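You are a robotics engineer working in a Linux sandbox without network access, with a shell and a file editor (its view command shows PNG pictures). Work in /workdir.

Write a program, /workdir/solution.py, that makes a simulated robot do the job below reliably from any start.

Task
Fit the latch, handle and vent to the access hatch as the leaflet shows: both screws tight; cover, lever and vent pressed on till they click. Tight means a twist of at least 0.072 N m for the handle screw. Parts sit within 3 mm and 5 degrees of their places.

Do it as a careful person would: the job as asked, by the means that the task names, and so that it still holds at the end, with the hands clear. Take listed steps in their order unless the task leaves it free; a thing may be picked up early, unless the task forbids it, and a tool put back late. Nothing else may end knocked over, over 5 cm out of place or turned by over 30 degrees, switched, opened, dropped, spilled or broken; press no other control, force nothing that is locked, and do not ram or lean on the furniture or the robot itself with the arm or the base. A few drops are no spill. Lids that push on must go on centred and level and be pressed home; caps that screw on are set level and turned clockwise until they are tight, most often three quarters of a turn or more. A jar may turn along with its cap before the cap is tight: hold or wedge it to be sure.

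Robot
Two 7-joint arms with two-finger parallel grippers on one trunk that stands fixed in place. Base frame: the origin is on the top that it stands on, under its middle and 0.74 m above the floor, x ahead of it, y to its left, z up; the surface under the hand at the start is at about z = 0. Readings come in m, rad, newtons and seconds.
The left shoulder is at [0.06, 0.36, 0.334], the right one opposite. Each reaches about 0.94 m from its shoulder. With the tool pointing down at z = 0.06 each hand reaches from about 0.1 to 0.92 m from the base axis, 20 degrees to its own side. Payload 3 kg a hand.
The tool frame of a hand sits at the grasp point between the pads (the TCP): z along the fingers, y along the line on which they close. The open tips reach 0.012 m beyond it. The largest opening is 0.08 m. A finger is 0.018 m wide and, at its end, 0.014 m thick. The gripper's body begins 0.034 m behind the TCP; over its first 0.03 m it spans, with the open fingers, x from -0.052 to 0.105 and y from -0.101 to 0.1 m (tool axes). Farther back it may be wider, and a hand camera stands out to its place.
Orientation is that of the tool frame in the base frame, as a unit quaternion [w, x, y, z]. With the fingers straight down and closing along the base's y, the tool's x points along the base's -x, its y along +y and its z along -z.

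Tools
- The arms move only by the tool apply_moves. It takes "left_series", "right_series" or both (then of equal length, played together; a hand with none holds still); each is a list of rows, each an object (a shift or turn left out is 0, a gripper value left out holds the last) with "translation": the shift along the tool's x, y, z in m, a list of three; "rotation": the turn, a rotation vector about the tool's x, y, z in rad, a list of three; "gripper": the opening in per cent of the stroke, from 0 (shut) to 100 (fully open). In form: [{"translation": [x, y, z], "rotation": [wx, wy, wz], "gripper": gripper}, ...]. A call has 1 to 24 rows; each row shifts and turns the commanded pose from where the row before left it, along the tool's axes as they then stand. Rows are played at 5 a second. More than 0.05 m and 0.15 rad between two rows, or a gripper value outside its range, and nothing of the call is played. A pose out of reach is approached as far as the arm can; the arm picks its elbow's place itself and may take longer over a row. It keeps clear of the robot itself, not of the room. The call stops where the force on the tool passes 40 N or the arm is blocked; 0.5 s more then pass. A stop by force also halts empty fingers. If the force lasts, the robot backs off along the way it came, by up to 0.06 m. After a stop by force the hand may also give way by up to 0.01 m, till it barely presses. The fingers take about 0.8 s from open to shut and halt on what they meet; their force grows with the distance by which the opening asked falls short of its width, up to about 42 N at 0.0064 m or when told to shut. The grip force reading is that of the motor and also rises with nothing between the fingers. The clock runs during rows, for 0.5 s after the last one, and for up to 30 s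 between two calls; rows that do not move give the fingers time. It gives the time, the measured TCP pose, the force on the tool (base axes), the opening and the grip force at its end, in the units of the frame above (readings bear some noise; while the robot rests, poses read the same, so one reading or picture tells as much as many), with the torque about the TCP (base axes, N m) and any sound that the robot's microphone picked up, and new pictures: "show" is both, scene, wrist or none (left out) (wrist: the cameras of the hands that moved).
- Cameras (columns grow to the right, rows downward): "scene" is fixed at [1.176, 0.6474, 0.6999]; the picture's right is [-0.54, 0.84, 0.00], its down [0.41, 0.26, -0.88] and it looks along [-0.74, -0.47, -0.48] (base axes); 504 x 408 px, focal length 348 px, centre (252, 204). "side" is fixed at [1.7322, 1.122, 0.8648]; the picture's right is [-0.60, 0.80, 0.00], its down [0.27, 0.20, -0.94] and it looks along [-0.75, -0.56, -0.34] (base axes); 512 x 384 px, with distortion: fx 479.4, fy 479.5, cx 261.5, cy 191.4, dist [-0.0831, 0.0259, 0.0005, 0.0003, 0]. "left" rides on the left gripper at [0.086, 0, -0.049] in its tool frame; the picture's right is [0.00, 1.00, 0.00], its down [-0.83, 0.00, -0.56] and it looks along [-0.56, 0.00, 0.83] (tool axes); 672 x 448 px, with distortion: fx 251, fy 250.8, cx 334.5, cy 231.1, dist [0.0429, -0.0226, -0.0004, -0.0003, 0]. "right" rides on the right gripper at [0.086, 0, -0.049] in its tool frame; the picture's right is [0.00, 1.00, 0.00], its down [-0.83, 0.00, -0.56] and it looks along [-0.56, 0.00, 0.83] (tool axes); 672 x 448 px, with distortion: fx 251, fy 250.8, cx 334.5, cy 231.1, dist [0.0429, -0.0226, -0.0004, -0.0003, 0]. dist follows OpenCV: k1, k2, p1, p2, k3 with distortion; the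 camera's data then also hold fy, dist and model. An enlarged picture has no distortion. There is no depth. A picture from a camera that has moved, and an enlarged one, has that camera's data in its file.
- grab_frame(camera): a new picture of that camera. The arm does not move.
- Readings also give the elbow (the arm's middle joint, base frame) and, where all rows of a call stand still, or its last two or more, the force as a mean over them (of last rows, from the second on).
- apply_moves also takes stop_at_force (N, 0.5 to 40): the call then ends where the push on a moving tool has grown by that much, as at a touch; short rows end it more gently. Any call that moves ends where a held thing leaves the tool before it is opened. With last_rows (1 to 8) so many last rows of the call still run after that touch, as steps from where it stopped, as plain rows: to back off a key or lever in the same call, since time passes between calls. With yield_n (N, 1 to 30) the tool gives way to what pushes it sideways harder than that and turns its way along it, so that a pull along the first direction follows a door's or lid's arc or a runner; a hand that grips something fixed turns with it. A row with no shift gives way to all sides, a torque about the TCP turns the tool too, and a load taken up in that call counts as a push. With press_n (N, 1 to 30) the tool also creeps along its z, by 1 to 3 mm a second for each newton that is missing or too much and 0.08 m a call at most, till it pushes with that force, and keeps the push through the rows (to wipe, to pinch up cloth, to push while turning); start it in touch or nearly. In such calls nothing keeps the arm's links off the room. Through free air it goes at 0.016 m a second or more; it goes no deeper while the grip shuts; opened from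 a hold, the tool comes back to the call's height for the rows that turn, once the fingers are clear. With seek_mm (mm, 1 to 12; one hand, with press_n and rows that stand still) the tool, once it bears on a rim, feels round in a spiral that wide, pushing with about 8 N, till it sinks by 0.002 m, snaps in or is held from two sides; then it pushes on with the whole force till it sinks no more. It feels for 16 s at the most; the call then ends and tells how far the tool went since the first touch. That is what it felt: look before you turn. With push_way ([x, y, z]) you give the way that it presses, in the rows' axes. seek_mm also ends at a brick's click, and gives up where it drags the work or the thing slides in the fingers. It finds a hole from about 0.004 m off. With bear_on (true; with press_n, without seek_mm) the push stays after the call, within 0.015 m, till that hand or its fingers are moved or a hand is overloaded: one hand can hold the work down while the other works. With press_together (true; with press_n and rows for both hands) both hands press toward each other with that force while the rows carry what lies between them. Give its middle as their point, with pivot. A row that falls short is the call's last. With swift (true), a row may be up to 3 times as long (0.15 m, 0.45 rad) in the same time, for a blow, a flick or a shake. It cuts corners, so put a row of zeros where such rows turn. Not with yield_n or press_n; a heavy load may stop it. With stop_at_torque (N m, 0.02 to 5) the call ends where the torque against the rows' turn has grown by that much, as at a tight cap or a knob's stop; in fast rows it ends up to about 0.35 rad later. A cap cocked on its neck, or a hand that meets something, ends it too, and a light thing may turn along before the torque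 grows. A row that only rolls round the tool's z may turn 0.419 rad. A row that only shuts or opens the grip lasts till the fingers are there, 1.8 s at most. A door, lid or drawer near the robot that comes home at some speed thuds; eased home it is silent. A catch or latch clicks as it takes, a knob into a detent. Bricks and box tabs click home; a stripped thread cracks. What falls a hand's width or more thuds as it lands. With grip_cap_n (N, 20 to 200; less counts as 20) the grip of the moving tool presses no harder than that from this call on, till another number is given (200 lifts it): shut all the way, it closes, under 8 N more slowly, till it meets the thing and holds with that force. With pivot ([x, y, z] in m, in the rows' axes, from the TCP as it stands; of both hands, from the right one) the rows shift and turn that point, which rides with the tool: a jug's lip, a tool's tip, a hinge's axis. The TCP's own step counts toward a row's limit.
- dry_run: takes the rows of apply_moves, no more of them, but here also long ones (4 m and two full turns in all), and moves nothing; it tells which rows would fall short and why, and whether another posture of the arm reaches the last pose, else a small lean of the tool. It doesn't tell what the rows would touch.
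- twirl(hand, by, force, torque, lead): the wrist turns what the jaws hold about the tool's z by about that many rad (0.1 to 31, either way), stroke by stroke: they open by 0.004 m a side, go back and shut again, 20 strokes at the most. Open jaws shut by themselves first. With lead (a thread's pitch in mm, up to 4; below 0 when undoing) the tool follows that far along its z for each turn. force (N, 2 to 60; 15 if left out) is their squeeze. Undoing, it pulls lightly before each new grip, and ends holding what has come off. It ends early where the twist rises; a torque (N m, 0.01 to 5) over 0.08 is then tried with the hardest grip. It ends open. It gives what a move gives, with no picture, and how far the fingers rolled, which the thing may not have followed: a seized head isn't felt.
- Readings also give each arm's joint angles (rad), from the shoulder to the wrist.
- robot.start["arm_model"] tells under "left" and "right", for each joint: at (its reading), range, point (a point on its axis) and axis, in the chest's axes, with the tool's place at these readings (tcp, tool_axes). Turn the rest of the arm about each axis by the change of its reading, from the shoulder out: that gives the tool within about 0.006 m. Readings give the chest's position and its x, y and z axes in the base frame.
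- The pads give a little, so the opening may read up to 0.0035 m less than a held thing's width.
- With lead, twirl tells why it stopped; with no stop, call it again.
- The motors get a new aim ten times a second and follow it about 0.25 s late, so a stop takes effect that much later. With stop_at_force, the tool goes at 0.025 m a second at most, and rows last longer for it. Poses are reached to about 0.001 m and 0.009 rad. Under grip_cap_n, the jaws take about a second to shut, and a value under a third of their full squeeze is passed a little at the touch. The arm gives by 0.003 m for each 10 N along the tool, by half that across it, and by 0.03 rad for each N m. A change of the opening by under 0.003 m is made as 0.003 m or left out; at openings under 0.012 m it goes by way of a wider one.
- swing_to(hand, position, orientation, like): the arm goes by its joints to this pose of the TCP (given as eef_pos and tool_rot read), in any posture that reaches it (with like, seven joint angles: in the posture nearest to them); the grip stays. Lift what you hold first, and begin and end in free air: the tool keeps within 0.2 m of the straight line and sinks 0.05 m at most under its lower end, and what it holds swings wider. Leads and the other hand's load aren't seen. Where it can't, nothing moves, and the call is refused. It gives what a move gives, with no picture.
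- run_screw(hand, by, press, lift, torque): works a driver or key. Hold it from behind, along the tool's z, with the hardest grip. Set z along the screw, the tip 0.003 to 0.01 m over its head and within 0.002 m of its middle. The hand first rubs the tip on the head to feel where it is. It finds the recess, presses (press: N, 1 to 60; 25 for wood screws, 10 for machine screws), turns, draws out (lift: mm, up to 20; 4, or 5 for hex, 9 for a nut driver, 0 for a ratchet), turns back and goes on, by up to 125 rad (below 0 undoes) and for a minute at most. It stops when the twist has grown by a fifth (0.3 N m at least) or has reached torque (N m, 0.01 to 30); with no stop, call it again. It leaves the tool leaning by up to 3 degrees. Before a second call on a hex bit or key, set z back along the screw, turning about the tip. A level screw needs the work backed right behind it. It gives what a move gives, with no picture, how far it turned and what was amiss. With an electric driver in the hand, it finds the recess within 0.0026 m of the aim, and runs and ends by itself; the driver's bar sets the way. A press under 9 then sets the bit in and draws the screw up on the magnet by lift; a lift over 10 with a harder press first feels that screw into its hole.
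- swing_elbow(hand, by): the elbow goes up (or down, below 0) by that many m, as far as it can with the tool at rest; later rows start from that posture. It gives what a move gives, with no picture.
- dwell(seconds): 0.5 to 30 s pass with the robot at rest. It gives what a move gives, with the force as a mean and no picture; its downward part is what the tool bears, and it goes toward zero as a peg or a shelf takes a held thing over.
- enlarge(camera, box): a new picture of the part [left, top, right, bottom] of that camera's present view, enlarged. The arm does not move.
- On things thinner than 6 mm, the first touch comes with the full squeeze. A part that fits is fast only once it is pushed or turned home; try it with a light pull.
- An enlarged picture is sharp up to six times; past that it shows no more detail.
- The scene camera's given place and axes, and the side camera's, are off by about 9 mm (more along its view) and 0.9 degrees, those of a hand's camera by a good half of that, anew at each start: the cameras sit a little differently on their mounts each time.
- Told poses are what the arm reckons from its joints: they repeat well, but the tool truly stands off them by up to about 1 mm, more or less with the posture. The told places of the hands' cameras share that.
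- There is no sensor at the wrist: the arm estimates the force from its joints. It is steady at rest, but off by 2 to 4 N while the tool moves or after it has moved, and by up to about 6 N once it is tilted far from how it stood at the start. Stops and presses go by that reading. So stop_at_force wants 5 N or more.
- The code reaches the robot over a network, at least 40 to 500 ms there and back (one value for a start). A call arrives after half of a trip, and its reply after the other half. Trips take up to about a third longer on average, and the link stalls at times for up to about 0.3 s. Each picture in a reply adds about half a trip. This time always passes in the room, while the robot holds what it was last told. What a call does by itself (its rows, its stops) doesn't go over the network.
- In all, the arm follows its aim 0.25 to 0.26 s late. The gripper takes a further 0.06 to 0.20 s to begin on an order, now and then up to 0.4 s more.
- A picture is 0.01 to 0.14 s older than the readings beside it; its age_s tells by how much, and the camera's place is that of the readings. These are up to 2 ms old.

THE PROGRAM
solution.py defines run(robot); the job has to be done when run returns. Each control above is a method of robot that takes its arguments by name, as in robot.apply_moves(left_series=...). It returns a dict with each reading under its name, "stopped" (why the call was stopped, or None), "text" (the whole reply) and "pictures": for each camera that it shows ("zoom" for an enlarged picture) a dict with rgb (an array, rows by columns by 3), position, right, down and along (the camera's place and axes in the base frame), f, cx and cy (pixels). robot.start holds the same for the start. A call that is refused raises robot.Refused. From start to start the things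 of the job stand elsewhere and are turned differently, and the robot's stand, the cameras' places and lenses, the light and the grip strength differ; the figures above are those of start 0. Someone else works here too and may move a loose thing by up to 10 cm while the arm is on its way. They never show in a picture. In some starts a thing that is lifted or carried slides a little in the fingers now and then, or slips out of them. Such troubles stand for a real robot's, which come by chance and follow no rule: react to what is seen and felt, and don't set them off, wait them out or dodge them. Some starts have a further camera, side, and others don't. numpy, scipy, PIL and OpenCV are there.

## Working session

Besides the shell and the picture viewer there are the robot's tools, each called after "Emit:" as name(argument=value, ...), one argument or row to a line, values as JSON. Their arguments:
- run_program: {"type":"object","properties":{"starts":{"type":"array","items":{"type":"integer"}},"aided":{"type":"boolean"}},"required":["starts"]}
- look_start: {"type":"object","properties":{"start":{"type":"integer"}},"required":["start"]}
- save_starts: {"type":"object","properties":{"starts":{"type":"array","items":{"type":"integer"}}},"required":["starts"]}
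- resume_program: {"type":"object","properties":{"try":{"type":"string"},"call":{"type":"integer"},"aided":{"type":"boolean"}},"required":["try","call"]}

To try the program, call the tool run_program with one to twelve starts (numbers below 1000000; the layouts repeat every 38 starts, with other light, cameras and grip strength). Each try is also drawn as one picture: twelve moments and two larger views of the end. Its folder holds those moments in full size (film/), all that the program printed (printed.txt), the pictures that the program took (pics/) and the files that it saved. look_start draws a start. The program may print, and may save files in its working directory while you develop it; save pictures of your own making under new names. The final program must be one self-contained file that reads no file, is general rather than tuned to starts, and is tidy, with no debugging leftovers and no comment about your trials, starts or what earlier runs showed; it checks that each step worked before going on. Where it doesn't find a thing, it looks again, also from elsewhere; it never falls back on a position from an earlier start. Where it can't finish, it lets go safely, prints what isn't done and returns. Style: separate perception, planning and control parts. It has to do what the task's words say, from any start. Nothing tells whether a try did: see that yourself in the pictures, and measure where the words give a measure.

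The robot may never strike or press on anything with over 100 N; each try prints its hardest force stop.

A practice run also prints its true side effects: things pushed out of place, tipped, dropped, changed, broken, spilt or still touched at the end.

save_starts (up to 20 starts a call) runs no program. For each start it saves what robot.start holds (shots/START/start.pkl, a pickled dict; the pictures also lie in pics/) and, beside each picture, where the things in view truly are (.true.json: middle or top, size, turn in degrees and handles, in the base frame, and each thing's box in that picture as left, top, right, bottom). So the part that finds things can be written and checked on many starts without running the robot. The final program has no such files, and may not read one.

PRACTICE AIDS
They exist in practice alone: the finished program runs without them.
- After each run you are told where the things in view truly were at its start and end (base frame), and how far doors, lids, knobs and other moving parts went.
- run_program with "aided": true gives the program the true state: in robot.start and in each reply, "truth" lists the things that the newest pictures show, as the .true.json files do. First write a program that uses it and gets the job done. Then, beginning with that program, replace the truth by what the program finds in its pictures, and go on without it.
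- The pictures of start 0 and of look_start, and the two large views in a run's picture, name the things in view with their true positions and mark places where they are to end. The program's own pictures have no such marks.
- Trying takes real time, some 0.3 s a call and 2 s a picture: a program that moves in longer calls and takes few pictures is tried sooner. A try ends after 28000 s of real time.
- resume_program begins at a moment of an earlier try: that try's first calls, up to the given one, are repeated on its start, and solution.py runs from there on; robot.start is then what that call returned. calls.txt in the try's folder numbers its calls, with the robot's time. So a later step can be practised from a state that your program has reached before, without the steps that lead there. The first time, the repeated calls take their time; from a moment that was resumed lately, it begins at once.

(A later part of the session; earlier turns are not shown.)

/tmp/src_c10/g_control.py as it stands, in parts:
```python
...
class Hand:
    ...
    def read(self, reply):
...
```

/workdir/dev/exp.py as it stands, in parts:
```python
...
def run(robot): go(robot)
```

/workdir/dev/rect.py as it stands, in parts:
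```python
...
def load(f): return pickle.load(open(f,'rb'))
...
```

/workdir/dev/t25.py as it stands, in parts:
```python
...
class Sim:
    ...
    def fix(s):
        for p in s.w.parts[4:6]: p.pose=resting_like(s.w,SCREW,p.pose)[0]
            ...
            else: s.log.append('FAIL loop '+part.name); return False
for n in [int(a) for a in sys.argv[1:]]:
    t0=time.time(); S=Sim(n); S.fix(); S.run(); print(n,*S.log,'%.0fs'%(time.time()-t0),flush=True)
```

```bash
cd /workdir/dev; python3 - <<'EOF'
s=open('t25.py').read()
s=s.replace("for n in [int(a) for a in sys.argv[1:]]:\n    t0=time.time(); S=Sim(n); S.fix(); S.run(); print(n,*S.log,'%.0fs'%(time.time()-t0),flush=True)",
"""def save(n,S): pickle.dump([(t.pose,t.fitted) for t in S.w.things],open(f'/tmp/state{n}.pkl','wb'))
def state(n):
    S=Sim(n)
    for t,(p,f) in zip(S.w.things,pickle.load(open(f'/tmp/state{n}.pkl','rb'))): t.pose,t.fitted=p,f
    return S.w,S.L,S.T
if __name__=='__main__':
  for n in [int(a) for a in sys.argv[1:]]:
    t0=time.time(); S=Sim(n); S.fix(); r=S.run(); print(n,*S.log,'%.0fs'%(time.time()-t0),flush=True)
    if r is False: save(n,S)""")
open('t25.py','w').write(s)
EOF
cat data.py; OMP_NUM_THREADS=1 nohup python3 t25.py 3 15 20 22 31 > o2 2>&1 &
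cd /workdir; cat solution.py dev/exp.py
```

```text
from lay import *
def dirs():
    out={}
    for f in sorted(glob.glob('/workdir/runs/*/data.pkl')):
        d=os.path.dirname(f); out[int(d.split('start')[1])%38]=d
    return out
KEYS='hatch driver latch spindle cassette plate screw0 screw1 cover lever vent'.split()
def load_data(d,mount=True):
    D=load(d+'/data.pkl'); z=sorted(glob.glob(d+'/pics/*_zoom.json')); D['m']=m=D['mount'].copy() if mount else np.eye(4)
    rd=lambda f:dict(json.load(open(f)),rgb=cv2.imread(f[:-4]+'png')[...,::-1])
    P=D['P']=collections.defaultdict(list)
    for (tag,n,side,tool,op),f in zip([p for p in D['pics'] if p[0]!='wide'],z):
        p=Picture(rd(f),m); p.tool=tool; p.in_the_way=hand_shape(op).placed(tool)[:9]; P[tag].append(p)
    for side in('left','right'):
        f=sorted(glob.glob(d+f'/pics/*_{side}.json'))[-1]; P['wide'].append(Picture(rd(f)))
    D['by']={t['name']:t for t in D['truth']}
    return D
def cal_data(s):
    d=dirs()[s]; D=load_data(d,False); c=load(d+'/cal.pkl'); D['m'][:]=c['mount']; D['dir']=d
    w=D['w']=World(); w.bench=c['bench']; w.things=[Thing('hatch',HATCH,c['hatch']),Thing('driver',DRIVER,w.bench@DRIVER_IN_HOLDER)]
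    return D
def set_hand(h,P):
    q=h.space().best_posture(h.joints,P)[0]; x,y,z,ww=Rotation.from_matrix(P[:3,:3]).as_quat(); k=h.side
    h.read({k+'_tool_rot':[ww,x,y,z],k+'_eef_pos':P[:3,3],k+'_joint angles':q,k+'_finger_gap':.08,k+'_wrist_force':[0,0,0]})
def full_world(s,side=None):
    d=dirs()[s]; c=load(d+'/cal.pkl'); F=load(d+'/found.pkl')
    class R: start=load(f'/workdir/shots/{s}/start.pkl')
    w=World(); H={k:Hand(R,k,w) for k in('left','right')}; w.bench=c['bench']
    T=dict(zip(KEYS,w.things)); T['hatch'].pose=c['hatch']; T['driver'].pose=w.bench@DRIVER_IN_HOLDER; T['spindle'].pose=w.bench@SPINDLE_IN_HOLDER
    for n,p in F.items(): T[n].pose=p
    main=side or('left' if abs(yaw_of(w.bench))<.3 else 'right'); o=H['right' if main=='left' else 'left']
    set_hand(o,plan_rest(o)); return w,H[main],T
import sys
sys.path.insert(0,'/workdir/dev')
exec(open('/workdir/dev/exp.py').read())
from rig import *
def run(robot): go(robot)
```

Emit:
run_program(
  starts=[76,80,82,86],
)

```text
start 76: the program ran to its end; ended at 1108 s after 622 calls; force stops 0; side effects: none; picture: runs/033_start76/film.png
truly, at the start (base frame, m): access hatch middle [0.5, 0.116, 0.029], turned 179.0 degrees; tubular latch middle [0.525, 0.277, 0.009], turned -91.0 degrees; square spindle middle [0.261, 0.212, 0.04], turned 180.0 degrees; spring cassette middle [0.673, 0.126, 0.005], turned -147.0 degrees; inner rose plate middle [0.833, 0.197, 0.005], turned -123.0 degrees; handle screw middle [0.34, 0.153, 0.003], turned 10.0 degrees; handle screw middle [0.622, 0.311, 0.003], turned 66.0 degrees; rose cover middle [0.697, 0.284, 0.008], turned -165.0 degrees; lever handle middle [0.367, 0.294, 0.021], turned -6.0 degrees; round vent middle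 [0.781, 0.3, 0.011], turned -175.0 degrees; access hatch leaflet middle [0.528, -0.114, 0.203], turned 180.0 degrees; electric cross screwdriver middle [0.293, 0.091, 0.159], turned 180.0 degrees; way bar (green end pushed in: it drives in; red: o middle [0.293, 0.096, 0.108], slid to 0.005 (shut -0.005, open 0.005); electric cross screwdriver shaft middle [0.293, 0.09, 0.055], turned to -0.0 degrees (shut 0.0, open 360.0); heating manifold leaflet middle [0.522, -0.331, 0.203], turned 0.0 degrees
truly, at the end (base frame, m): access hatch middle [0.587, 0.117, 0.029], turned 180.0 degrees; tubular latch middle [0.525, 0.188, 0.031], turned 180.0 degrees; square spindle middle [0.525, 0.161, 0.054], turned 89.0 degrees; spring cassette middle [0.525, 0.161, 0.045], turned -151.0 degrees; inner rose plate middle [0.526, 0.16, 0.056], turned 180.0 degrees; rose cover middle [0.526, 0.16, 0.062], turned 180.0 degrees; lever handle middle [0.526, 0.109, 0.091], turned -179.0 degrees; round vent middle [0.649, 0.098, 0.053], turned 172.0 degrees; access hatch leaflet middle [0.528, -0.114, 0.203], turned 180.0 degrees; trim sleeve middle [0.93, 0.07, 0.021], turned -180.0 degrees; flow knob middle [0.93, 0.16, 0.013], turned 180.0 degrees; knob insert middle [0.93, 0.24, 0.008], turned -180.0 degrees; way bar (green end pushed in: it drives in; red: o middle [0.291, 0.096, 0.108], slid to 0.005 (shut -0.005, open 0.005); electric cross screwdriver middle [0.29, 0.091, 0.159], turned 180.0 degrees; diverter cartridge middle [1.005, 0.051, 0.034], turned -180.0 degrees; retaining nut middle [1.005, 0.125, 0.007], turned -180.0 degrees
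truly, parts that move: way bar (green end pushed in: it drives in; red: o slides from -5 (shut) to 5 (open) mm: 5 at the start, 5 to 5 on the way, 5 at the end; electric cross screwdriver shaft turns from 0 (shut) to 360 (open) degrees: -0 at the start, -4562.5 to -0 on the way, -4562.5 at the end
T fit the second screw: the screw slipped out of the fingers.
T fit the second screw: the screw slipped out of the fingers.
T fit the rose cover: the cover slipped out of the fingers.
T fit the lever: the lever is not at its seat.
END real 1659 calls 618 t 1107.9

start 80: the program ran to its end; ended at 1206 s after 694 calls; force stops 0; side effects: none; picture: runs/033_start80/film.png
truly, at the start (base frame, m): access hatch middle [0.577, 0.132, 0.029], turned -177.0 degrees; tubular latch middle [0.482, 0.304, 0.009], turned -57.0 degrees; square spindle middle [0.311, 0.212, 0.04], turned 180.0 degrees; spring cassette middle [0.75, 0.154, 0.005], turned 142.0 degrees; inner rose plate middle [0.844, 0.068, 0.005], turned -52.0 degrees; handle screw middle [0.569, 0.266, 0.003], turned -58.0 degrees; handle screw middle [0.323, 0.173, 0.003], turned 86.0 degrees; rose cover middle [0.663, 0.293, 0.008], turned -4.0 degrees; lever handle middle [0.255, 0.278, 0.01], turned 125.0 degrees; round vent middle [0.763, 0.233, 0.011], turned 173.0 degrees; access hatch leaflet middle [0.578, -0.114, 0.203], turned 180.0 degrees; electric cross screwdriver middle [0.343, 0.091, 0.159], turned 180.0 degrees; heating manifold leaflet middle [0.572, -0.331, 0.203], turned 0.0 degrees; way bar (green end pushed in: it drives in; red: o middle [0.343, 0.096, 0.108], slid to 0.005 (shut -0.005, open 0.005)
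truly, at the end (base frame, m): access hatch middle [0.578, 0.133, 0.029], turned -177.0 degrees; tubular latch middle [0.513, 0.2, 0.031], turned -177.0 degrees; square spindle middle [0.514, 0.173, 0.054], turned -88.0 degrees; spring cassette middle [0.514, 0.173, 0.045], turned 123.0 degrees; inner rose plate middle [0.514, 0.172, 0.056], turned 3.0 degrees; rose cover middle [0.514, 0.172, 0.062], turned 3.0 degrees; lever handle middle [0.517, 0.121, 0.091], turned -177.0 degrees; round vent middle [0.641, 0.118, 0.053], turned 163.0 degrees; access hatch leaflet middle [0.578, -0.114, 0.203], turned 180.0 degrees; electric cross screwdriver middle [0.346, 0.091, 0.159], turned 180.0 degrees; way bar (green end pushed in: it drives in; red: o middle [0.344, 0.096, 0.108], slid to 0.005 (shut -0.005, open 0.005); trim sleeve middle [0.98, 0.07, 0.021], turned -180.0 degrees; flow knob middle [0.98, 0.16, 0.013], turned 180.0 degrees; knob insert middle [0.98, 0.24, 0.008], turned -180.0 degrees; retaining nut middle [1.055, 0.125, 0.007], turned -180.0 degrees; diverter cartridge middle [1.055, 0.051, 0.034], turned -180.0 degrees
truly, parts that move: way bar (green end pushed in: it drives in; red: o slides from -5 (shut) to 5 (open) mm: 5 at the start, 5 to 5 on the way, 5 at the end; electric cross screwdriver shaft turns from 0 (shut) to 360 (open) degrees: -0 at the start, -4649.2 to -0 on the way, -4649.2 at the end
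T fit the rose plate: the fingers missed the rose plate.
T fit the second screw: the second screw is not at its seat.
T fit the lever: the lever is not at its seat.
END real 1810 calls 689 t 1205.2

start 82: the program ran to its end; ended at 796 s after 406 calls; force stops 0; side effects: none; picture: runs/033_start82/film.png
truly, at the start (base frame, m): access hatch middle [0.535, -0.45, 0.029], turned 131.0 degrees; tubular latch middle [0.662, -0.315, 0.009], turned 94.0 degrees; square spindle middle [0.405, -0.176, 0.04], turned 135.0 degrees; spring cassette middle [0.725, -0.591, 0.005], turned -143.0 degrees; inner rose plate middle [0.795, -0.566, 0.005], turned 126.0 degrees; handle screw middle [0.531, -0.25, 0.003], turned 73.0 degrees; handle screw middle [0.604, -0.24, 0.003], turned 134.0 degrees; rose cover middle [0.779, -0.43, 0.008], turned 129.0 degrees; lever handle middle [0.449, -0.08, 0.017], turned 178.0 degrees; round vent middle [0.852, -0.5, 0.011], turned -93.0 degrees; access hatch leaflet middle [0.364, -0.595, 0.203], turned 135.0 degrees; electric cross screwdriver middle [0.342, -0.284, 0.159], turned 135.0 degrees; way bar (green end pushed in: it drives in; red: o middle [0.346, -0.281, 0.108], slid to 0.005 (shut -0.005, open 0.005); electric cross screwdriver shaft middle [0.342, -0.285, 0.055], turned to -0.0 degrees (shut 0.0, open 360.0); heating manifold leaflet middle [0.206, -0.745, 0.203], turned -45.0 degrees
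truly, at the end (base frame, m): access hatch middle [0.533, -0.45, 0.029], turned 132.0 degrees; tubular latch middle [0.544, -0.358, 0.031], turned 131.0 degrees; square spindle middle [0.524, -0.376, 0.054], turned 39.0 degrees; spring cassette middle [0.524, -0.375, 0.045], turned -140.0 degrees; inner rose plate middle [0.524, -0.376, 0.056], turned 132.0 degrees; rose cover middle [0.779, -0.43, 0.008], turned 129.0 degrees; lever handle middle [0.449, -0.08, 0.017], turned 178.0 degrees; round vent middle [0.852, -0.5, 0.011], turned -93.0 degrees; electric cross screwdriver middle [0.341, -0.282, 0.159], turned 136.0 degrees; way bar (green end pushed in: it drives in; red: o middle [0.345, -0.28, 0.108], slid to 0.005 (shut -0.005, open 0.005); electric cross screwdriver shaft middle [0.342, -0.285, 0.055], turned to -2309.6 degrees (shut 0.0, open 360.0); access hatch leaflet middle [0.364, -0.595, 0.203], turned 135.0 degrees
truly, parts that move: way bar (green end pushed in: it drives in; red: o slides from -5 (shut) to 5 (open) mm: 5 at the start, 5 to 5 on the way, 5 at the end; electric cross screwdriver shaft turns from 0 (shut) to 360 (open) degrees: -0 at the start, -2309.6 to -0 on the way, -2309.6 at the end
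T fit the second screw: the fingers missed the second screw.
T fit the second screw: the second screw is 1.1 mm beside its seat, 7.7 mm out of it and
T tighten the screws: the second screw is not where it was.
T tighten the screws: the arm can't reach the place.
T tighten the screws: the arm can't reach the place.
T tighten the screws: the arm can't reach the place.
T tighten the screws: the arm can't reach the place.
T tighten the screws: the arm can't reach the place.
T tighten the screws: the arm can't reach the place.
GAVE UP tighten the screws
END real 1185 calls 406 t 795.5

start 86: the program ran to its end; ended at 1231 s after 662 calls; force stops 0; side effects: none; picture: runs/033_start86/film.png
truly, at the start (base frame, m): access hatch middle [0.528, 0.176, 0.029], turned 177.0 degrees; tubular latch middle [0.438, 0.37, 0.009], turned -22.0 degrees; square spindle middle [0.261, 0.262, 0.04], turned 180.0 degrees; spring cassette middle [0.801, 0.297, 0.005], turned 17.0 degrees; inner rose plate middle [0.735, 0.268, 0.005], turned -79.0 degrees; handle screw middle [0.544, 0.341, 0.003], turned 101.0 degrees; handle screw middle [0.532, 0.309, 0.003], turned 87.0 degrees; rose cover middle [0.62, 0.35, 0.008], turned 39.0 degrees; lever handle middle [0.264, 0.333, 0.017], turned -111.0 degrees; round vent middle [0.725, 0.134, 0.011], turned 172.0 degrees; access hatch leaflet middle [0.528, -0.066, 0.203], turned 179.0 degrees; electric cross screwdriver middle [0.293, 0.141, 0.159], turned 180.0 degrees; way bar (green end pushed in: it drives in; red: o middle [0.293, 0.146, 0.108], slid to 0.005 (shut -0.005, open 0.005); electric cross screwdriver shaft middle [0.293, 0.14, 0.055], turned to -0.0 degrees (shut 0.0, open 360.0); heating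 manifold leaflet middle [0.522, -0.281, 0.203], turned 0.0 degrees
truly, at the end (base frame, m): access hatch middle [0.528, 0.175, 0.029], turned 177.0 degrees; tubular latch middle [0.47, 0.249, 0.031], turned 177.0 degrees; square spindle middle [0.468, 0.222, 0.054], turned 177.0 degrees; spring cassette middle [0.469, 0.222, 0.045], turned -10.0 degrees; inner rose plate middle [0.468, 0.221, 0.056], turned 177.0 degrees; rose cover middle [0.468, 0.221, 0.062], turned -3.0 degrees; lever handle middle [0.467, 0.17, 0.091], turned 178.0 degrees; round vent middle [0.589, 0.155, 0.053], turned 155.0 degrees; access hatch leaflet middle [0.528, -0.066, 0.203], turned 179.0 degrees; electric cross screwdriver middle [0.294, 0.141, 0.159], turned -180.0 degrees; trim sleeve middle [0.93, 0.12, 0.021], turned 180.0 degrees; flow knob middle [0.93, 0.21, 0.013], turned 180.0 degrees; knob insert middle [0.93, 0.29, 0.008], turned 180.0 degrees; diverter cartridge middle [1.005, 0.101, 0.034], turned 180.0 degrees; retaining nut middle [1.005, 0.175, 0.007], turned 180.0 degrees; heating manifold leaflet middle [0.522, -0.281, 0.203], turned 0.0 degrees
truly, parts that move: way bar (green end pushed in: it drives in; red: o slides from -5 (shut) to 5 (open) mm: 5 at the start, 5 to 5 on the way, 5 at the end; electric cross screwdriver shaft turns from 0 (shut) to 360 (open) degrees: -0 at the start, -4644.7 to -0 on the way, -4644.7 at the end
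T fit the second screw: the screw slipped out of the fingers.
T fit the lever: the lever slipped out of the fingers.
T fit the lever: the lever is not at its seat.
T fit the lever: the lever can't be held the right way.
END real 1836 calls 658 t 1230.3
```

```bash
cd /workdir; cat dev/o2 | cut -c1-200; for s in 76 80 86; do echo "== $s"; grep -n "Trouble\|STEP 9\|STEP 10\|SLID" runs/033_start$s/log.txt | cut -c1-150; done; echo; sed -n '/STEP 9/,/STEP 10/p' runs/033_start80/log.txt | cut -c1-190
```

```text
3 park latch [520, 15] HATCH [ 45. 120.] 15 spi:22/23 way:first screw HATCH [  0. -30.] 0 (fir:1/1) fir:46/38 way:second screw [no way 0] FAIL second screw 61s
15 park latch [520, 45] HATCH [-30.  90.] 30 spi:22/22 ros:44/45 (fir:22/22) fir:46/37 way:second screw [no way 17] FAIL second screw 63s
20 [no hatch move] 2s
22 spi:23/23 (fir:8/8) fir:46/38 (sec:7/7) sec:46/38 way:lever [no way 1] FAIL lever 62s
31 spi:22/23 (fir:1/1) fir:46/38 (sec:2/2) sec:46/38 way:lever [no way 0] FAIL lever 33s
== 76
111:Trouble while trying to fit the second screw: the screw slipped out of the fingers.
118:Trouble while trying to fit the second screw: the screw slipped out of the fingers.
188:Trouble while trying to fit the rose cover: the cover slipped out of the fingers.
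208:STEP 9 fit the lever real 1348
233:Trouble while trying to fit the lever: the lever is not at its seat.
254:STEP 10 fit the vent real 1583
== 80
51:Trouble while trying to fit the rose plate: the fingers missed the rose plate.
131:Trouble while trying to fit the second screw: the second screw is not at its seat.
201:STEP 9 fit the lever real 1144
250:  #567 t1012 SLID the lever has slid in the fingers
271:Trouble while trying to fit the lever: the lever is not at its seat.
291:STEP 10 fit the vent real 1751
== 86
107:Trouble while trying to fit the second screw: the screw slipped out of the fingers.
175:STEP 9 fit the lever real 1136
181:Trouble while trying to fit the lever: the lever slipped out of the fingers.
206:Trouble while trying to fit the lever: the lever is not at its seat.
222:  #514 t1042 SLID the lever has slid in the fingers
225:  #518 t1046 SLID the lever has slid in the fingers
230:  #524 t1052 SLID the lever has slid in the fingers
235:  #531 t1059 SLID the lever has slid in the fingers
240:  #538 t1065 SLID the lever has slid in the fingers
241:Trouble while trying to fit the lever: the lever can't be held the right way.
245:  #546 t1079 SLID the lever has slid in the fingers
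248:  #549 t1082 SLID the lever has slid in the fingers
251:  #552 t1086 SLID the lever has slid in the fingers
261:STEP 10 fit the vent real 1654
279:  #600 t1155 SLID the vent has slid in the fingers
296:  #628 t1186 SLID the vent has slid in the fingers

STEP 9 fit the lever real 1144
  #432 t751 139 confirm lever s0.68 sh1.00 d [0.3 0.3 -0.6][-0.9 -2.0 -0.3]
  #432 t751 TAKE lever lean 10 open 21  tcp [23.9 -6.9 36.8]
REFUSED swing_to {'hand': '', 'position': [0.26, 0.248, 0.086], 'orientation': [0.029, 0.882, -0.463, 0.085], 'like': [2.068, -0.088, -1.353, 2.897, 2.471, -0.109, 0.402]} from [1.7, -0.421,
REFUSED swing_to {'hand': '', 'position': [0.26, 0.248, 0.086], 'orientation': [0.029, 0.882, -0.463, 0.085], 'like': [2.068, -0.088, -1.353, 2.897, 2.471, -0.109, 0.402]} from [1.887, -0.26
  #435 t766 140 glance lever s0.72 sh1.00 d [-0.4 0.4 0.0][-0.0 0.0 0.2]
  #440 t777 141 measure_load lever s0.80 sh0.74 d [-0.1 -0.2 -0.5][0.5 -1.9 0.5]
  #440 t777 gap 13.8
REFUSED swing_to {'hand': '', 'position': [0.591, 0.164, 0.112], 'orientation': [-0.056, 0.683, 0.726, 0.059], 'like': [0.841, 0.462, -0.46, 2.116, 0.08, 0.675, -1.158]} from [1.705, -0.435,
REFUSED swing_to {'hand': '', 'position': [0.529, 0.135, 0.219], 'orientation': [0.176, -0.137, 0.95, -0.217], 'like': [1.273, 0.014, -0.712, 2.524, 1.152, 0.117, -0.27]} from [1.705, -0.435
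  #444 t787 142 measure_load lever s0.71 sh0.71 d [0.0 0.1 -0.4][-0.7 -3.2 -0.6]
  #446 t789 143 measure_load lever s0.77 sh0.74 d [0.4 0.2 -0.2][-0.1 1.9 -0.1]
  #448 t790 144 measure_load lever s0.75 sh0.74 d [0.0 -0.0 0.0][-0.0 0.1 -0.0]
  #450 t794 LETGO lever lean 11 F [-1.0 -1.3 -0.2] at [6.3 55.0 65.6][-52.6 90.6 -90.6]
  #457 t804 145 confirm lever s0.71 sh1.00 d [-0.0 0.5 -0.3][0.9 0.2 -0.2]
  #457 t804 TAKE lever lean 31 open 28  tcp [0.0 -5.6 13.3]
  #459 t808 146 glance lever s0.74 sh0.94 d [-0.0 -0.1 -0.7][0.0 -0.0 -0.2]
  #464 t815 147 measure_load lever s0.79 sh0.88 d [1.2 0.1 -0.7][-0.6 1.2 -0.3]
  #464 t815 gap 17.0
  #467 t823 148 measure_load lever s0.71 sh0.89 d [-0.3 -0.1 -0.9][0.3 -3.3 0.2]
  #468 t823 149 refit_hatch cover s0.88 sh0.31 d [0.6 0.2 -0.0][-0.0 -0.0 -0.1]
  #470 t824 150 measure_load lever s0.72 sh0.89 d [-0.1 -0.1 -0.3][0.2 -0.9 0.2]
  #471 t824 151 refit_hatch cover s0.89 sh0.34 d [0.0 0.1 -0.0][-0.0 -0.0 0.0]
  #473 t828 LETGO lever lean 63 F [1.0 -1.3 -2.5] at [-61.6 37.6 75.3][0.0 0.0 90.2]
  #475 t832 REPLY  heard: thud z 148.2 F [0.3 -1.3 -2.2]
  #480 t840 152 confirm lever s0.09 sh1.00 d [0.5 0.5 -0.2][1.3 -1.1 0.4]
  #480 t840 153 confirm lever s0.11 sh1.00 d [0.7 0.1 2.5][-1.6 2.3 1.8]
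  #490 t862 154 confirm lever s0.65 sh1.00 d [0.0 0.2 0.3][-1.3 -0.8 0.0]
  #494 t869 155 confirm lever s0.53 sh1.00 d [-4.0 -3.5 -0.8][-3.6 0.1 -0.3]
  #498 t875 156 confirm lever s0.34 sh0.98 d [3.8 -1.9 0.3][11.2 2.6 1.0]
  #502 t886 157 locate_hatch hatch s0.95 sh0.71 d [-0.5 -0.5 0.0][0.0 -0.0 0.0]
  #530 t934 158 confirm lever s0.67 sh1.00 d [-0.1 0.2 0.9][-3.2 -1.6 0.5]
  #534 t941 159 confirm lever s0.49 sh0.95 d [-0.5 0.8 -0.9][2.8 0.3 -0.2]
  #538 t948 160 confirm lever s0.70 sh1.00 d [-1.8 -0.1 5.7][-17.5 -7.3 0.2]
  #538 t948 TAKE lever lean 19 open 28  tcp [0.0 -5.2 8.6]
  #540 t966 161 glance lever s0.71 sh0.96 d [-0.1 0.1 0.4][0.0 0.0 0.5]
  #545 t976 162 measure_load lever s0.72 sh0.91 d [-0.3 -0.0 -0.2][0.0 1.0 -0.0]
  #545 t976 gap 17.0
  #547 t980 163 measure_load lever s0.74 sh0.91 d [0.1 -0.0 -0.1][0.1 0.1 0.0]
  #549 t983 LETGO lever lean 14 F [-0.5 -0.5 -0.9] at [6.4 54.7 66.2][-52.2 90.6 -90.6]
  #556 t994 164 confirm lever s0.68 sh1.00 d [0.6 0.2 -0.7][0.8 0.7 0.1]
  #556 t994 TAKE lever lean 46 open 28  tcp [0.0 -6.7 10.4]
  #558 t999 165 glance lever s0.77 sh0.63 d [0.9 -0.6 -1.4][0.0 0.0 -0.1]
  #563 t1006 166 measure_load lever s0.66 sh0.45 d [-0.5 -0.1 -0.0][0.2 -0.6 0.8]
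  #563 t1006 167 measure_load lever s0.77 sh0.37 d [-3.7 -0.1 -1.9][-1.3 -25.5 -1.5]
  #563 t1006 gap 17.3
  #566 t1012 168 measure_load lever s0.57 sh0.35 d [-0.6 -0.0 1.1][1.0 5.5 1.2]
  #566 t1012 169 measure_load lever s0.78 sh0.42 d [3.5 0.1 1.8][1.1 24.4 1.7]
  #567 t1012 170 refit_hatch cover s0.86 sh0.95 d [0.1 0.2 -0.0][-0.0 0.0 -0.1]
  #567 t1012 SLID the lever has slid in the fingers
  #570 t1019 171 measure_load lever s0.76 sh0.42 d [-0.5 0.1 0.3][0.2 -0.5 0.7]
  #571 t1019 172 refit_hatch cover s0.79 sh0.94 d [-0.2 0.3 -0.0][0.0 -0.0 -0.1]
  #573 t1021 173 measure_load lever s0.77 sh0.41 d [-0.1 -0.0 0.1][0.1 -0.1 0.1]
  #574 t1021 174 refit_hatch cover s0.85 sh0.96 d [0.3 -0.1 -0.0][-0.0 0.0 -0.0]
  #576 t1025 LETGO lever lean 43 F [-0.6 -0.2 -2.1] at [-61.5 38.1 74.6][-0.2 0.1 179.9]
  #584 t1037 175 confirm lever s0.69 sh1.00 d [0.6 -1.7 -0.5][4.4 -0.2 0.6]
  #584 t1037 TAKE lever lean 4 open 28  tcp [-0.4 0.0 21.0]
  #586 t1041 176 glance lever s0.69 sh0.88 d [-0.2 0.0 0.6][-0.0 0.0 -0.0]
  #592 t1052 177 measure_load lever s0.80 sh0.80 d [0.5 -0.1 -0.5][0.4 0.1 -0.0]
  #592 t1052 gap 20.0
  #595 t1056 178 measure_load lever s0.72 sh0.80 d [-0.3 0.2 0.0][-0.7 -1.3 -0.5]
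  #596 t1056 179 refit_hatch cover s0.91 sh0.18 d [0.2 -0.2 0.0][0.0 0.0 -0.0]
  #598 t1058 180 measure_load lever s0.71 sh0.80 d [0.0 0.1 -0.0][-0.6 -0.0 -0.0]
  #599 t1058 181 refit_hatch cover s0.89 sh0.19 d [0.3 -0.3 -0.0][0.0 0.0 -0.1]
  #602 t1065 REPLY row 13 (left hand): touch as was asked; the commanded pose n  z 89.6 F [-0.8 -0.7 1.6]
  #603 t1068 REPLY row 14 (left hand): touch as was asked; the commanded pose n  z 89.7 F [-3.9 3.6 5.8]
  #604 t1069 LETGO lever lean 9 F [-3.4 3.2 4.0] at [-61.7 38.7 69.4][0.2 0.1 -90.1]
  #611 t1081 182 refit_hatch cover s0.80 sh0.71 d [-0.2 -0.1 -0.0][0.0 -0.0 0.1]
  #611 t1081 183 inspect lever s0.51 sh0.98 d [0.3 -1.2 -2.7][5.2 1.4 -0.4]
  #611 t1081 184 inspect lever s0.65 sh1.00 d [-0.7 -3.2 1.1][7.3 0.0 0.3]
Trouble while trying to fit the lever: the lever is not at its seat.
  #615 t1088 185 locate_hatch hatch s0.94 sh0.74 d [0.0 0.1 0.0][0.0 -0.0 0.2]
  #619 t1094 186 refit_hatch cover s0.79 sh0.72 d [0.3 0.2 -0.0][0.0 -0.0 -0.1]
  #619 t1094 187 inspect lever s0.41 sh0.98 d [0.1 -1.2 -2.5][5.1 0.8 0.1]
  #619 t1094 188 inspect lever s0.65 sh1.00 d [-0.3 -3.1 1.1][7.3 0.1 0.1]
  #631 t1117 189 confirm lever s0.69 sh1.00 d [-0.3 -0.1 0.6][1.7 -0.0 -0.0]
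  #631 t1117 TAKE lever lean 0 open 28  tcp [-0.4 0.0 21.0]
  #633 t1122 190 glance lever s0.68 sh1.00 d [-0.1 0.0 -0.2][-0.0 -0.0 -0.0]
  #639 t1132 191 measure_load lever s0.76 sh0.59 d [-1.1 -0.1 0.0][0.3 0.9 -0.4]
  #639 t1132 gap 20.0
  #641 t1134 192 measure_load lever s0.72 sh0.59 d [0.3 -0.1 -0.3][0.2 -0.7 0.8]
  #642 t1134 193 refit_hatch cover s0.86 sh0.97 d [-0.3 0.1 -0.0][0.0 0.0 -0.0]
  #644 t1136 194 measure_load lever s0.77 sh0.53 d [0.2 -0.0 -0.3][0.1 -0.7 0.1]
  #645 t1136 195 refit_hatch cover s0.83 sh0.91 d [0.2 -0.2 -0.0][-0.0 0.0 0.0]
  #648 t1143 REPLY row 11 (left hand): touch as was asked; the commanded pose n  z 91.0 F [-3.9 1.2 5.1]
  #649 t1146 REPLY row 12 (left hand): touch as was asked; the commanded pose n heard: snap z 89.8 F [-1.7 0.6 1.1]
  #650 t1147 LETGO lever lean 7 F [-5.5 2.6 1.3] at [-62.4 38.1 69.5][-0.2 -0.3 -89.8]
  #657 t1157 196 refit_hatch cover s0.74 sh0.73 d [-0.2 0.2 -0.0][0.0 -0.0 -0.2]
  #657 t1157 197 inspect lever s0.71 sh1.00 d [0.0 0.1 -0.7][-0.2 -0.3 0.4]
 ck 10 call 657
STEP 10 fit the vent real 1751
```

```bash
cd /workdir; sed -n '/STEP 6/,$p' runs/033_start82/log.txt | grep -v "measure_load" | cut -c1-190 | head -70
```

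```text
STEP 6 fit the second screw real 546
  #210 t405 60 confirm screw s0.78 sh1.00 d [0.9 1.0 -0.0][-0.1 -0.1 2.8]
  #210 t405 TAKE second screw lean 0 open 35  tcp [9.9 -0.0 -7.9]
  #212 t417 61 glance screw s0.80 sh1.00 d [0.2 0.1 -0.3][-0.0 -0.0 -0.1]
Trouble while trying to fit the second screw: the fingers missed the second screw.
  #222 t438 62 locate_hatch hatch s0.81 sh0.83 d [0.1 0.4 0.0][-0.0 -0.0 0.2]
  #226 t445 63 confirm screw s0.02 sh1.00 d [-9.8 8.0 -0.0][0.0 -0.0 179.9]
  #226 t445 64 confirm screw s0.02 sh1.00 d [0.2 -0.4 0.1][0.1 0.6 0.8]
  #236 t469 65 confirm screw s0.82 sh1.00 d [0.3 -0.5 0.0][-0.0 0.0 -0.7]
  #236 t469 TAKE second screw lean 0 open 35  tcp [9.9 -0.0 -7.9]
  #238 t478 66 glance screw s0.86 sh1.00 d [0.0 0.1 -0.2][-0.0 -0.0 0.0]
  #243 t490 gap 24.8
  #249 t500 LETGO second screw lean 3 F [0.1 0.6 -0.1] at [72.7 48.1 61.1][103.0 -27.2 115.5]
  #256 t510 73 confirm screw s0.69 sh1.00 d [-1.0 0.6 -0.1][-0.1 -0.0 4.5]
  #256 t510 74 confirm screw s0.69 sh1.00 d [-0.9 0.9 -2.2][-0.8 2.6 4.1]
  #256 t510 TAKE second screw lean 46 open 17  tcp [8.7 0.0 5.6]
  #258 t516 75 glance screw s0.81 sh1.00 d [0.1 -0.1 -0.8][-0.0 -0.0 -0.3]
  #263 t525 gap 7.6
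  #267 t533 80 refit_hatch plate s0.75 sh0.65 d [0.1 -0.5 -0.0][-0.0 -0.0 -0.2]
  #270 t537 83 refit_hatch plate s0.73 sh0.57 d [0.0 -0.2 -0.0][-0.0 -0.0 -0.1]
  #275 t546 LETGO second screw lean 34 F [-1.3 0.3 0.8] at [-42.0 38.5 76.1][0.3 -1.9 45.3]
  #282 t557 86 refit_hatch plate s0.85 sh0.41 d [0.5 -0.2 -0.0][-0.0 -0.0 0.4]
  #282 t557 87 inspect screw s0.51 sh0.80 d [-0.6 0.1 2.2][-3.1 2.9 -0.0]
  #282 t557 88 inspect hole s0.50 sh1.00 d [0.1 0.3 0.1][-0.0 -0.0 -0.0]
  #282 t557 89 inspect screw s0.67 sh0.88 d [-2.5 -0.2 -6.3][-4.8 -12.6 -0.1]
Trouble while trying to fit the second screw: the second screw is 1.1 mm beside its seat, 7.7 mm out of it and 15 degrees askew.
  #286 t565 90 locate_hatch hatch s0.86 sh0.86 d [-0.6 0.5 0.0][0.0 -0.0 -0.1]
  #310 t609 91 review screw s0.57 sh0.94 d [0.6 0.5 0.0][-0.0 0.0 -2.1]
  #310 t609 92 review cover s0.59 sh1.00 d [0.1 -0.1 0.1][0.1 -0.3 -0.0]
  #310 t609 93 review lever s0.68 sh1.00 d [0.2 -0.1 -0.0][-0.3 -0.1 0.1]
  #310 t609 94 review vent s0.87 sh1.00 d [0.0 0.1 0.0][0.1 -0.0 -0.3]
  #314 t617 95 refit_hatch plate s0.77 sh0.64 d [0.5 0.0 -0.0][0.0 -0.0 0.1]
  #314 t617 96 inspect screw s0.43 sh0.87 d [-0.5 -0.2 14.1][1.7 0.2 0.0]
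  #314 t617 97 inspect hole s0.70 sh1.00 d [0.2 -0.2 0.0][0.0 -0.0 0.0]
  #314 t617 98 inspect screw s0.81 sh0.83 d [0.1 1.8 3.5][-2.0 2.1 -0.2]
  #318 t624 99 confirm screw s0.39 sh0.38 d [-0.6 2.4 0.1][0.0 0.0 -15.2]
  #318 t624 100 confirm screw s0.85 sh0.84 d [0.0 -0.1 0.1][-0.0 -0.3 0.2]
  #318 t624 TAKE second screw lean 8 open 17  tcp [0.4 -0.4 5.7]
  #320 t628 101 glance screw s0.84 sh0.82 d [0.3 -0.2 0.6][0.0 0.0 0.8]
  #325 t637 gap 7.6
  #328 t640 106 refit_hatch plate s0.80 sh0.63 d [0.2 0.1 -0.0][-0.0 -0.0 -0.1]
  #331 t644 109 refit_hatch plate s0.78 sh0.52 d [0.0 -0.4 -0.0][0.0 0.0 -0.1]
  #336 t653 LETGO second screw lean 6 F [1.1 0.4 0.7] at [-42.4 39.1 76.3][0.4 0.1 44.9]
  #343 t664 112 refit_hatch plate s0.80 sh0.63 d [-0.5 0.4 -0.0][0.0 -0.0 -0.1]
  #343 t664 113 inspect screw s0.65 sh0.78 d [0.5 -1.1 3.6][-1.8 -0.9 0.0]
  #343 t664 114 inspect hole s0.46 sh1.00 d [0.3 -0.0 -0.0][0.0 -0.0 0.0]
  #343 t664 115 inspect screw s0.77 sh0.84 d [-0.5 -1.6 -9.2][7.2 4.1 0.0]
 ck 7 call 343
STEP 7 tighten the screws real 897
  #347 t671 116 take_driver driver s0.83 sh0.77 d [0.2 0.6 -0.4][-0.0 0.5 79.0]
  #347 t671 TAKE driver lean 0 open 62  tcp [0.0 0.0 195.0]
  #350 t676 117 glance driver s0.88 sh0.92 d [0.3 0.1 -0.2][0.0 0.0 0.8]
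  #355 t688 gap 42.0
  #359 t693 120 glance screw s0.77 sh0.82 d [-0.5 -0.2 0.0][-0.1 -0.3 0.0]
  #362 t695 122 glance screw s0.84 sh0.62 d [0.1 0.1 0.0][-0.1 -0.1 0.0]
  #364 t723 REPLY the twist has grown heard: click | turned: 0.0 z 256.5 F [0.1 -0.6 -6.4]
  #370 t732 123 locate_hatch hatch s0.80 sh0.55 d [-1.7 -0.5 0.0][0.0 -0.0 0.7]
  #374 t737 125 glance screw s0.38 sh0.84 d [-1.5 -1.1 -0.0][0.1 -0.1 -0.0]
Trouble while trying to tighten the screws: the second screw is not where it was.
  #379 t744 126 locate_hatch hatch s0.79 sh0.60 d [0.1 0.1 0.0][0.0 -0.0 0.0]
Trouble while trying to tighten the screws: the arm can't reach the place.
  #383 t752 127 locate_hatch hatch s0.79 sh0.56 d [0.1 -0.2 0.0][0.0 0.0 0.0]
Trouble while trying to tighten the screws: the arm can't reach the place.
  #387 t758 128 locate_hatch hatch s0.79 sh0.56 d [0.1 0.2 0.0][0.0 -0.0 -0.0]
Trouble while trying to tighten the screws: the arm can't reach the place.
  #391 t765 129 locate_hatch hatch s0.79 sh0.56 d [-0.0 0.0 0.0][0.0 0.0 0.0]
Trouble while trying to tighten the screws: the arm can't reach the place.
  #395 t772 130 locate_hatch hatch s0.79 sh0.55 d [-0.2 0.1 0.0][0.0 -0.0 0.0]
Trouble while trying to tighten the screws: the arm can't reach the place.
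  #399 t779 131 locate_hatch hatch s0.80 sh0.56 d [0.2 -0.2 0.0][0.0 0.0 0.0]
```

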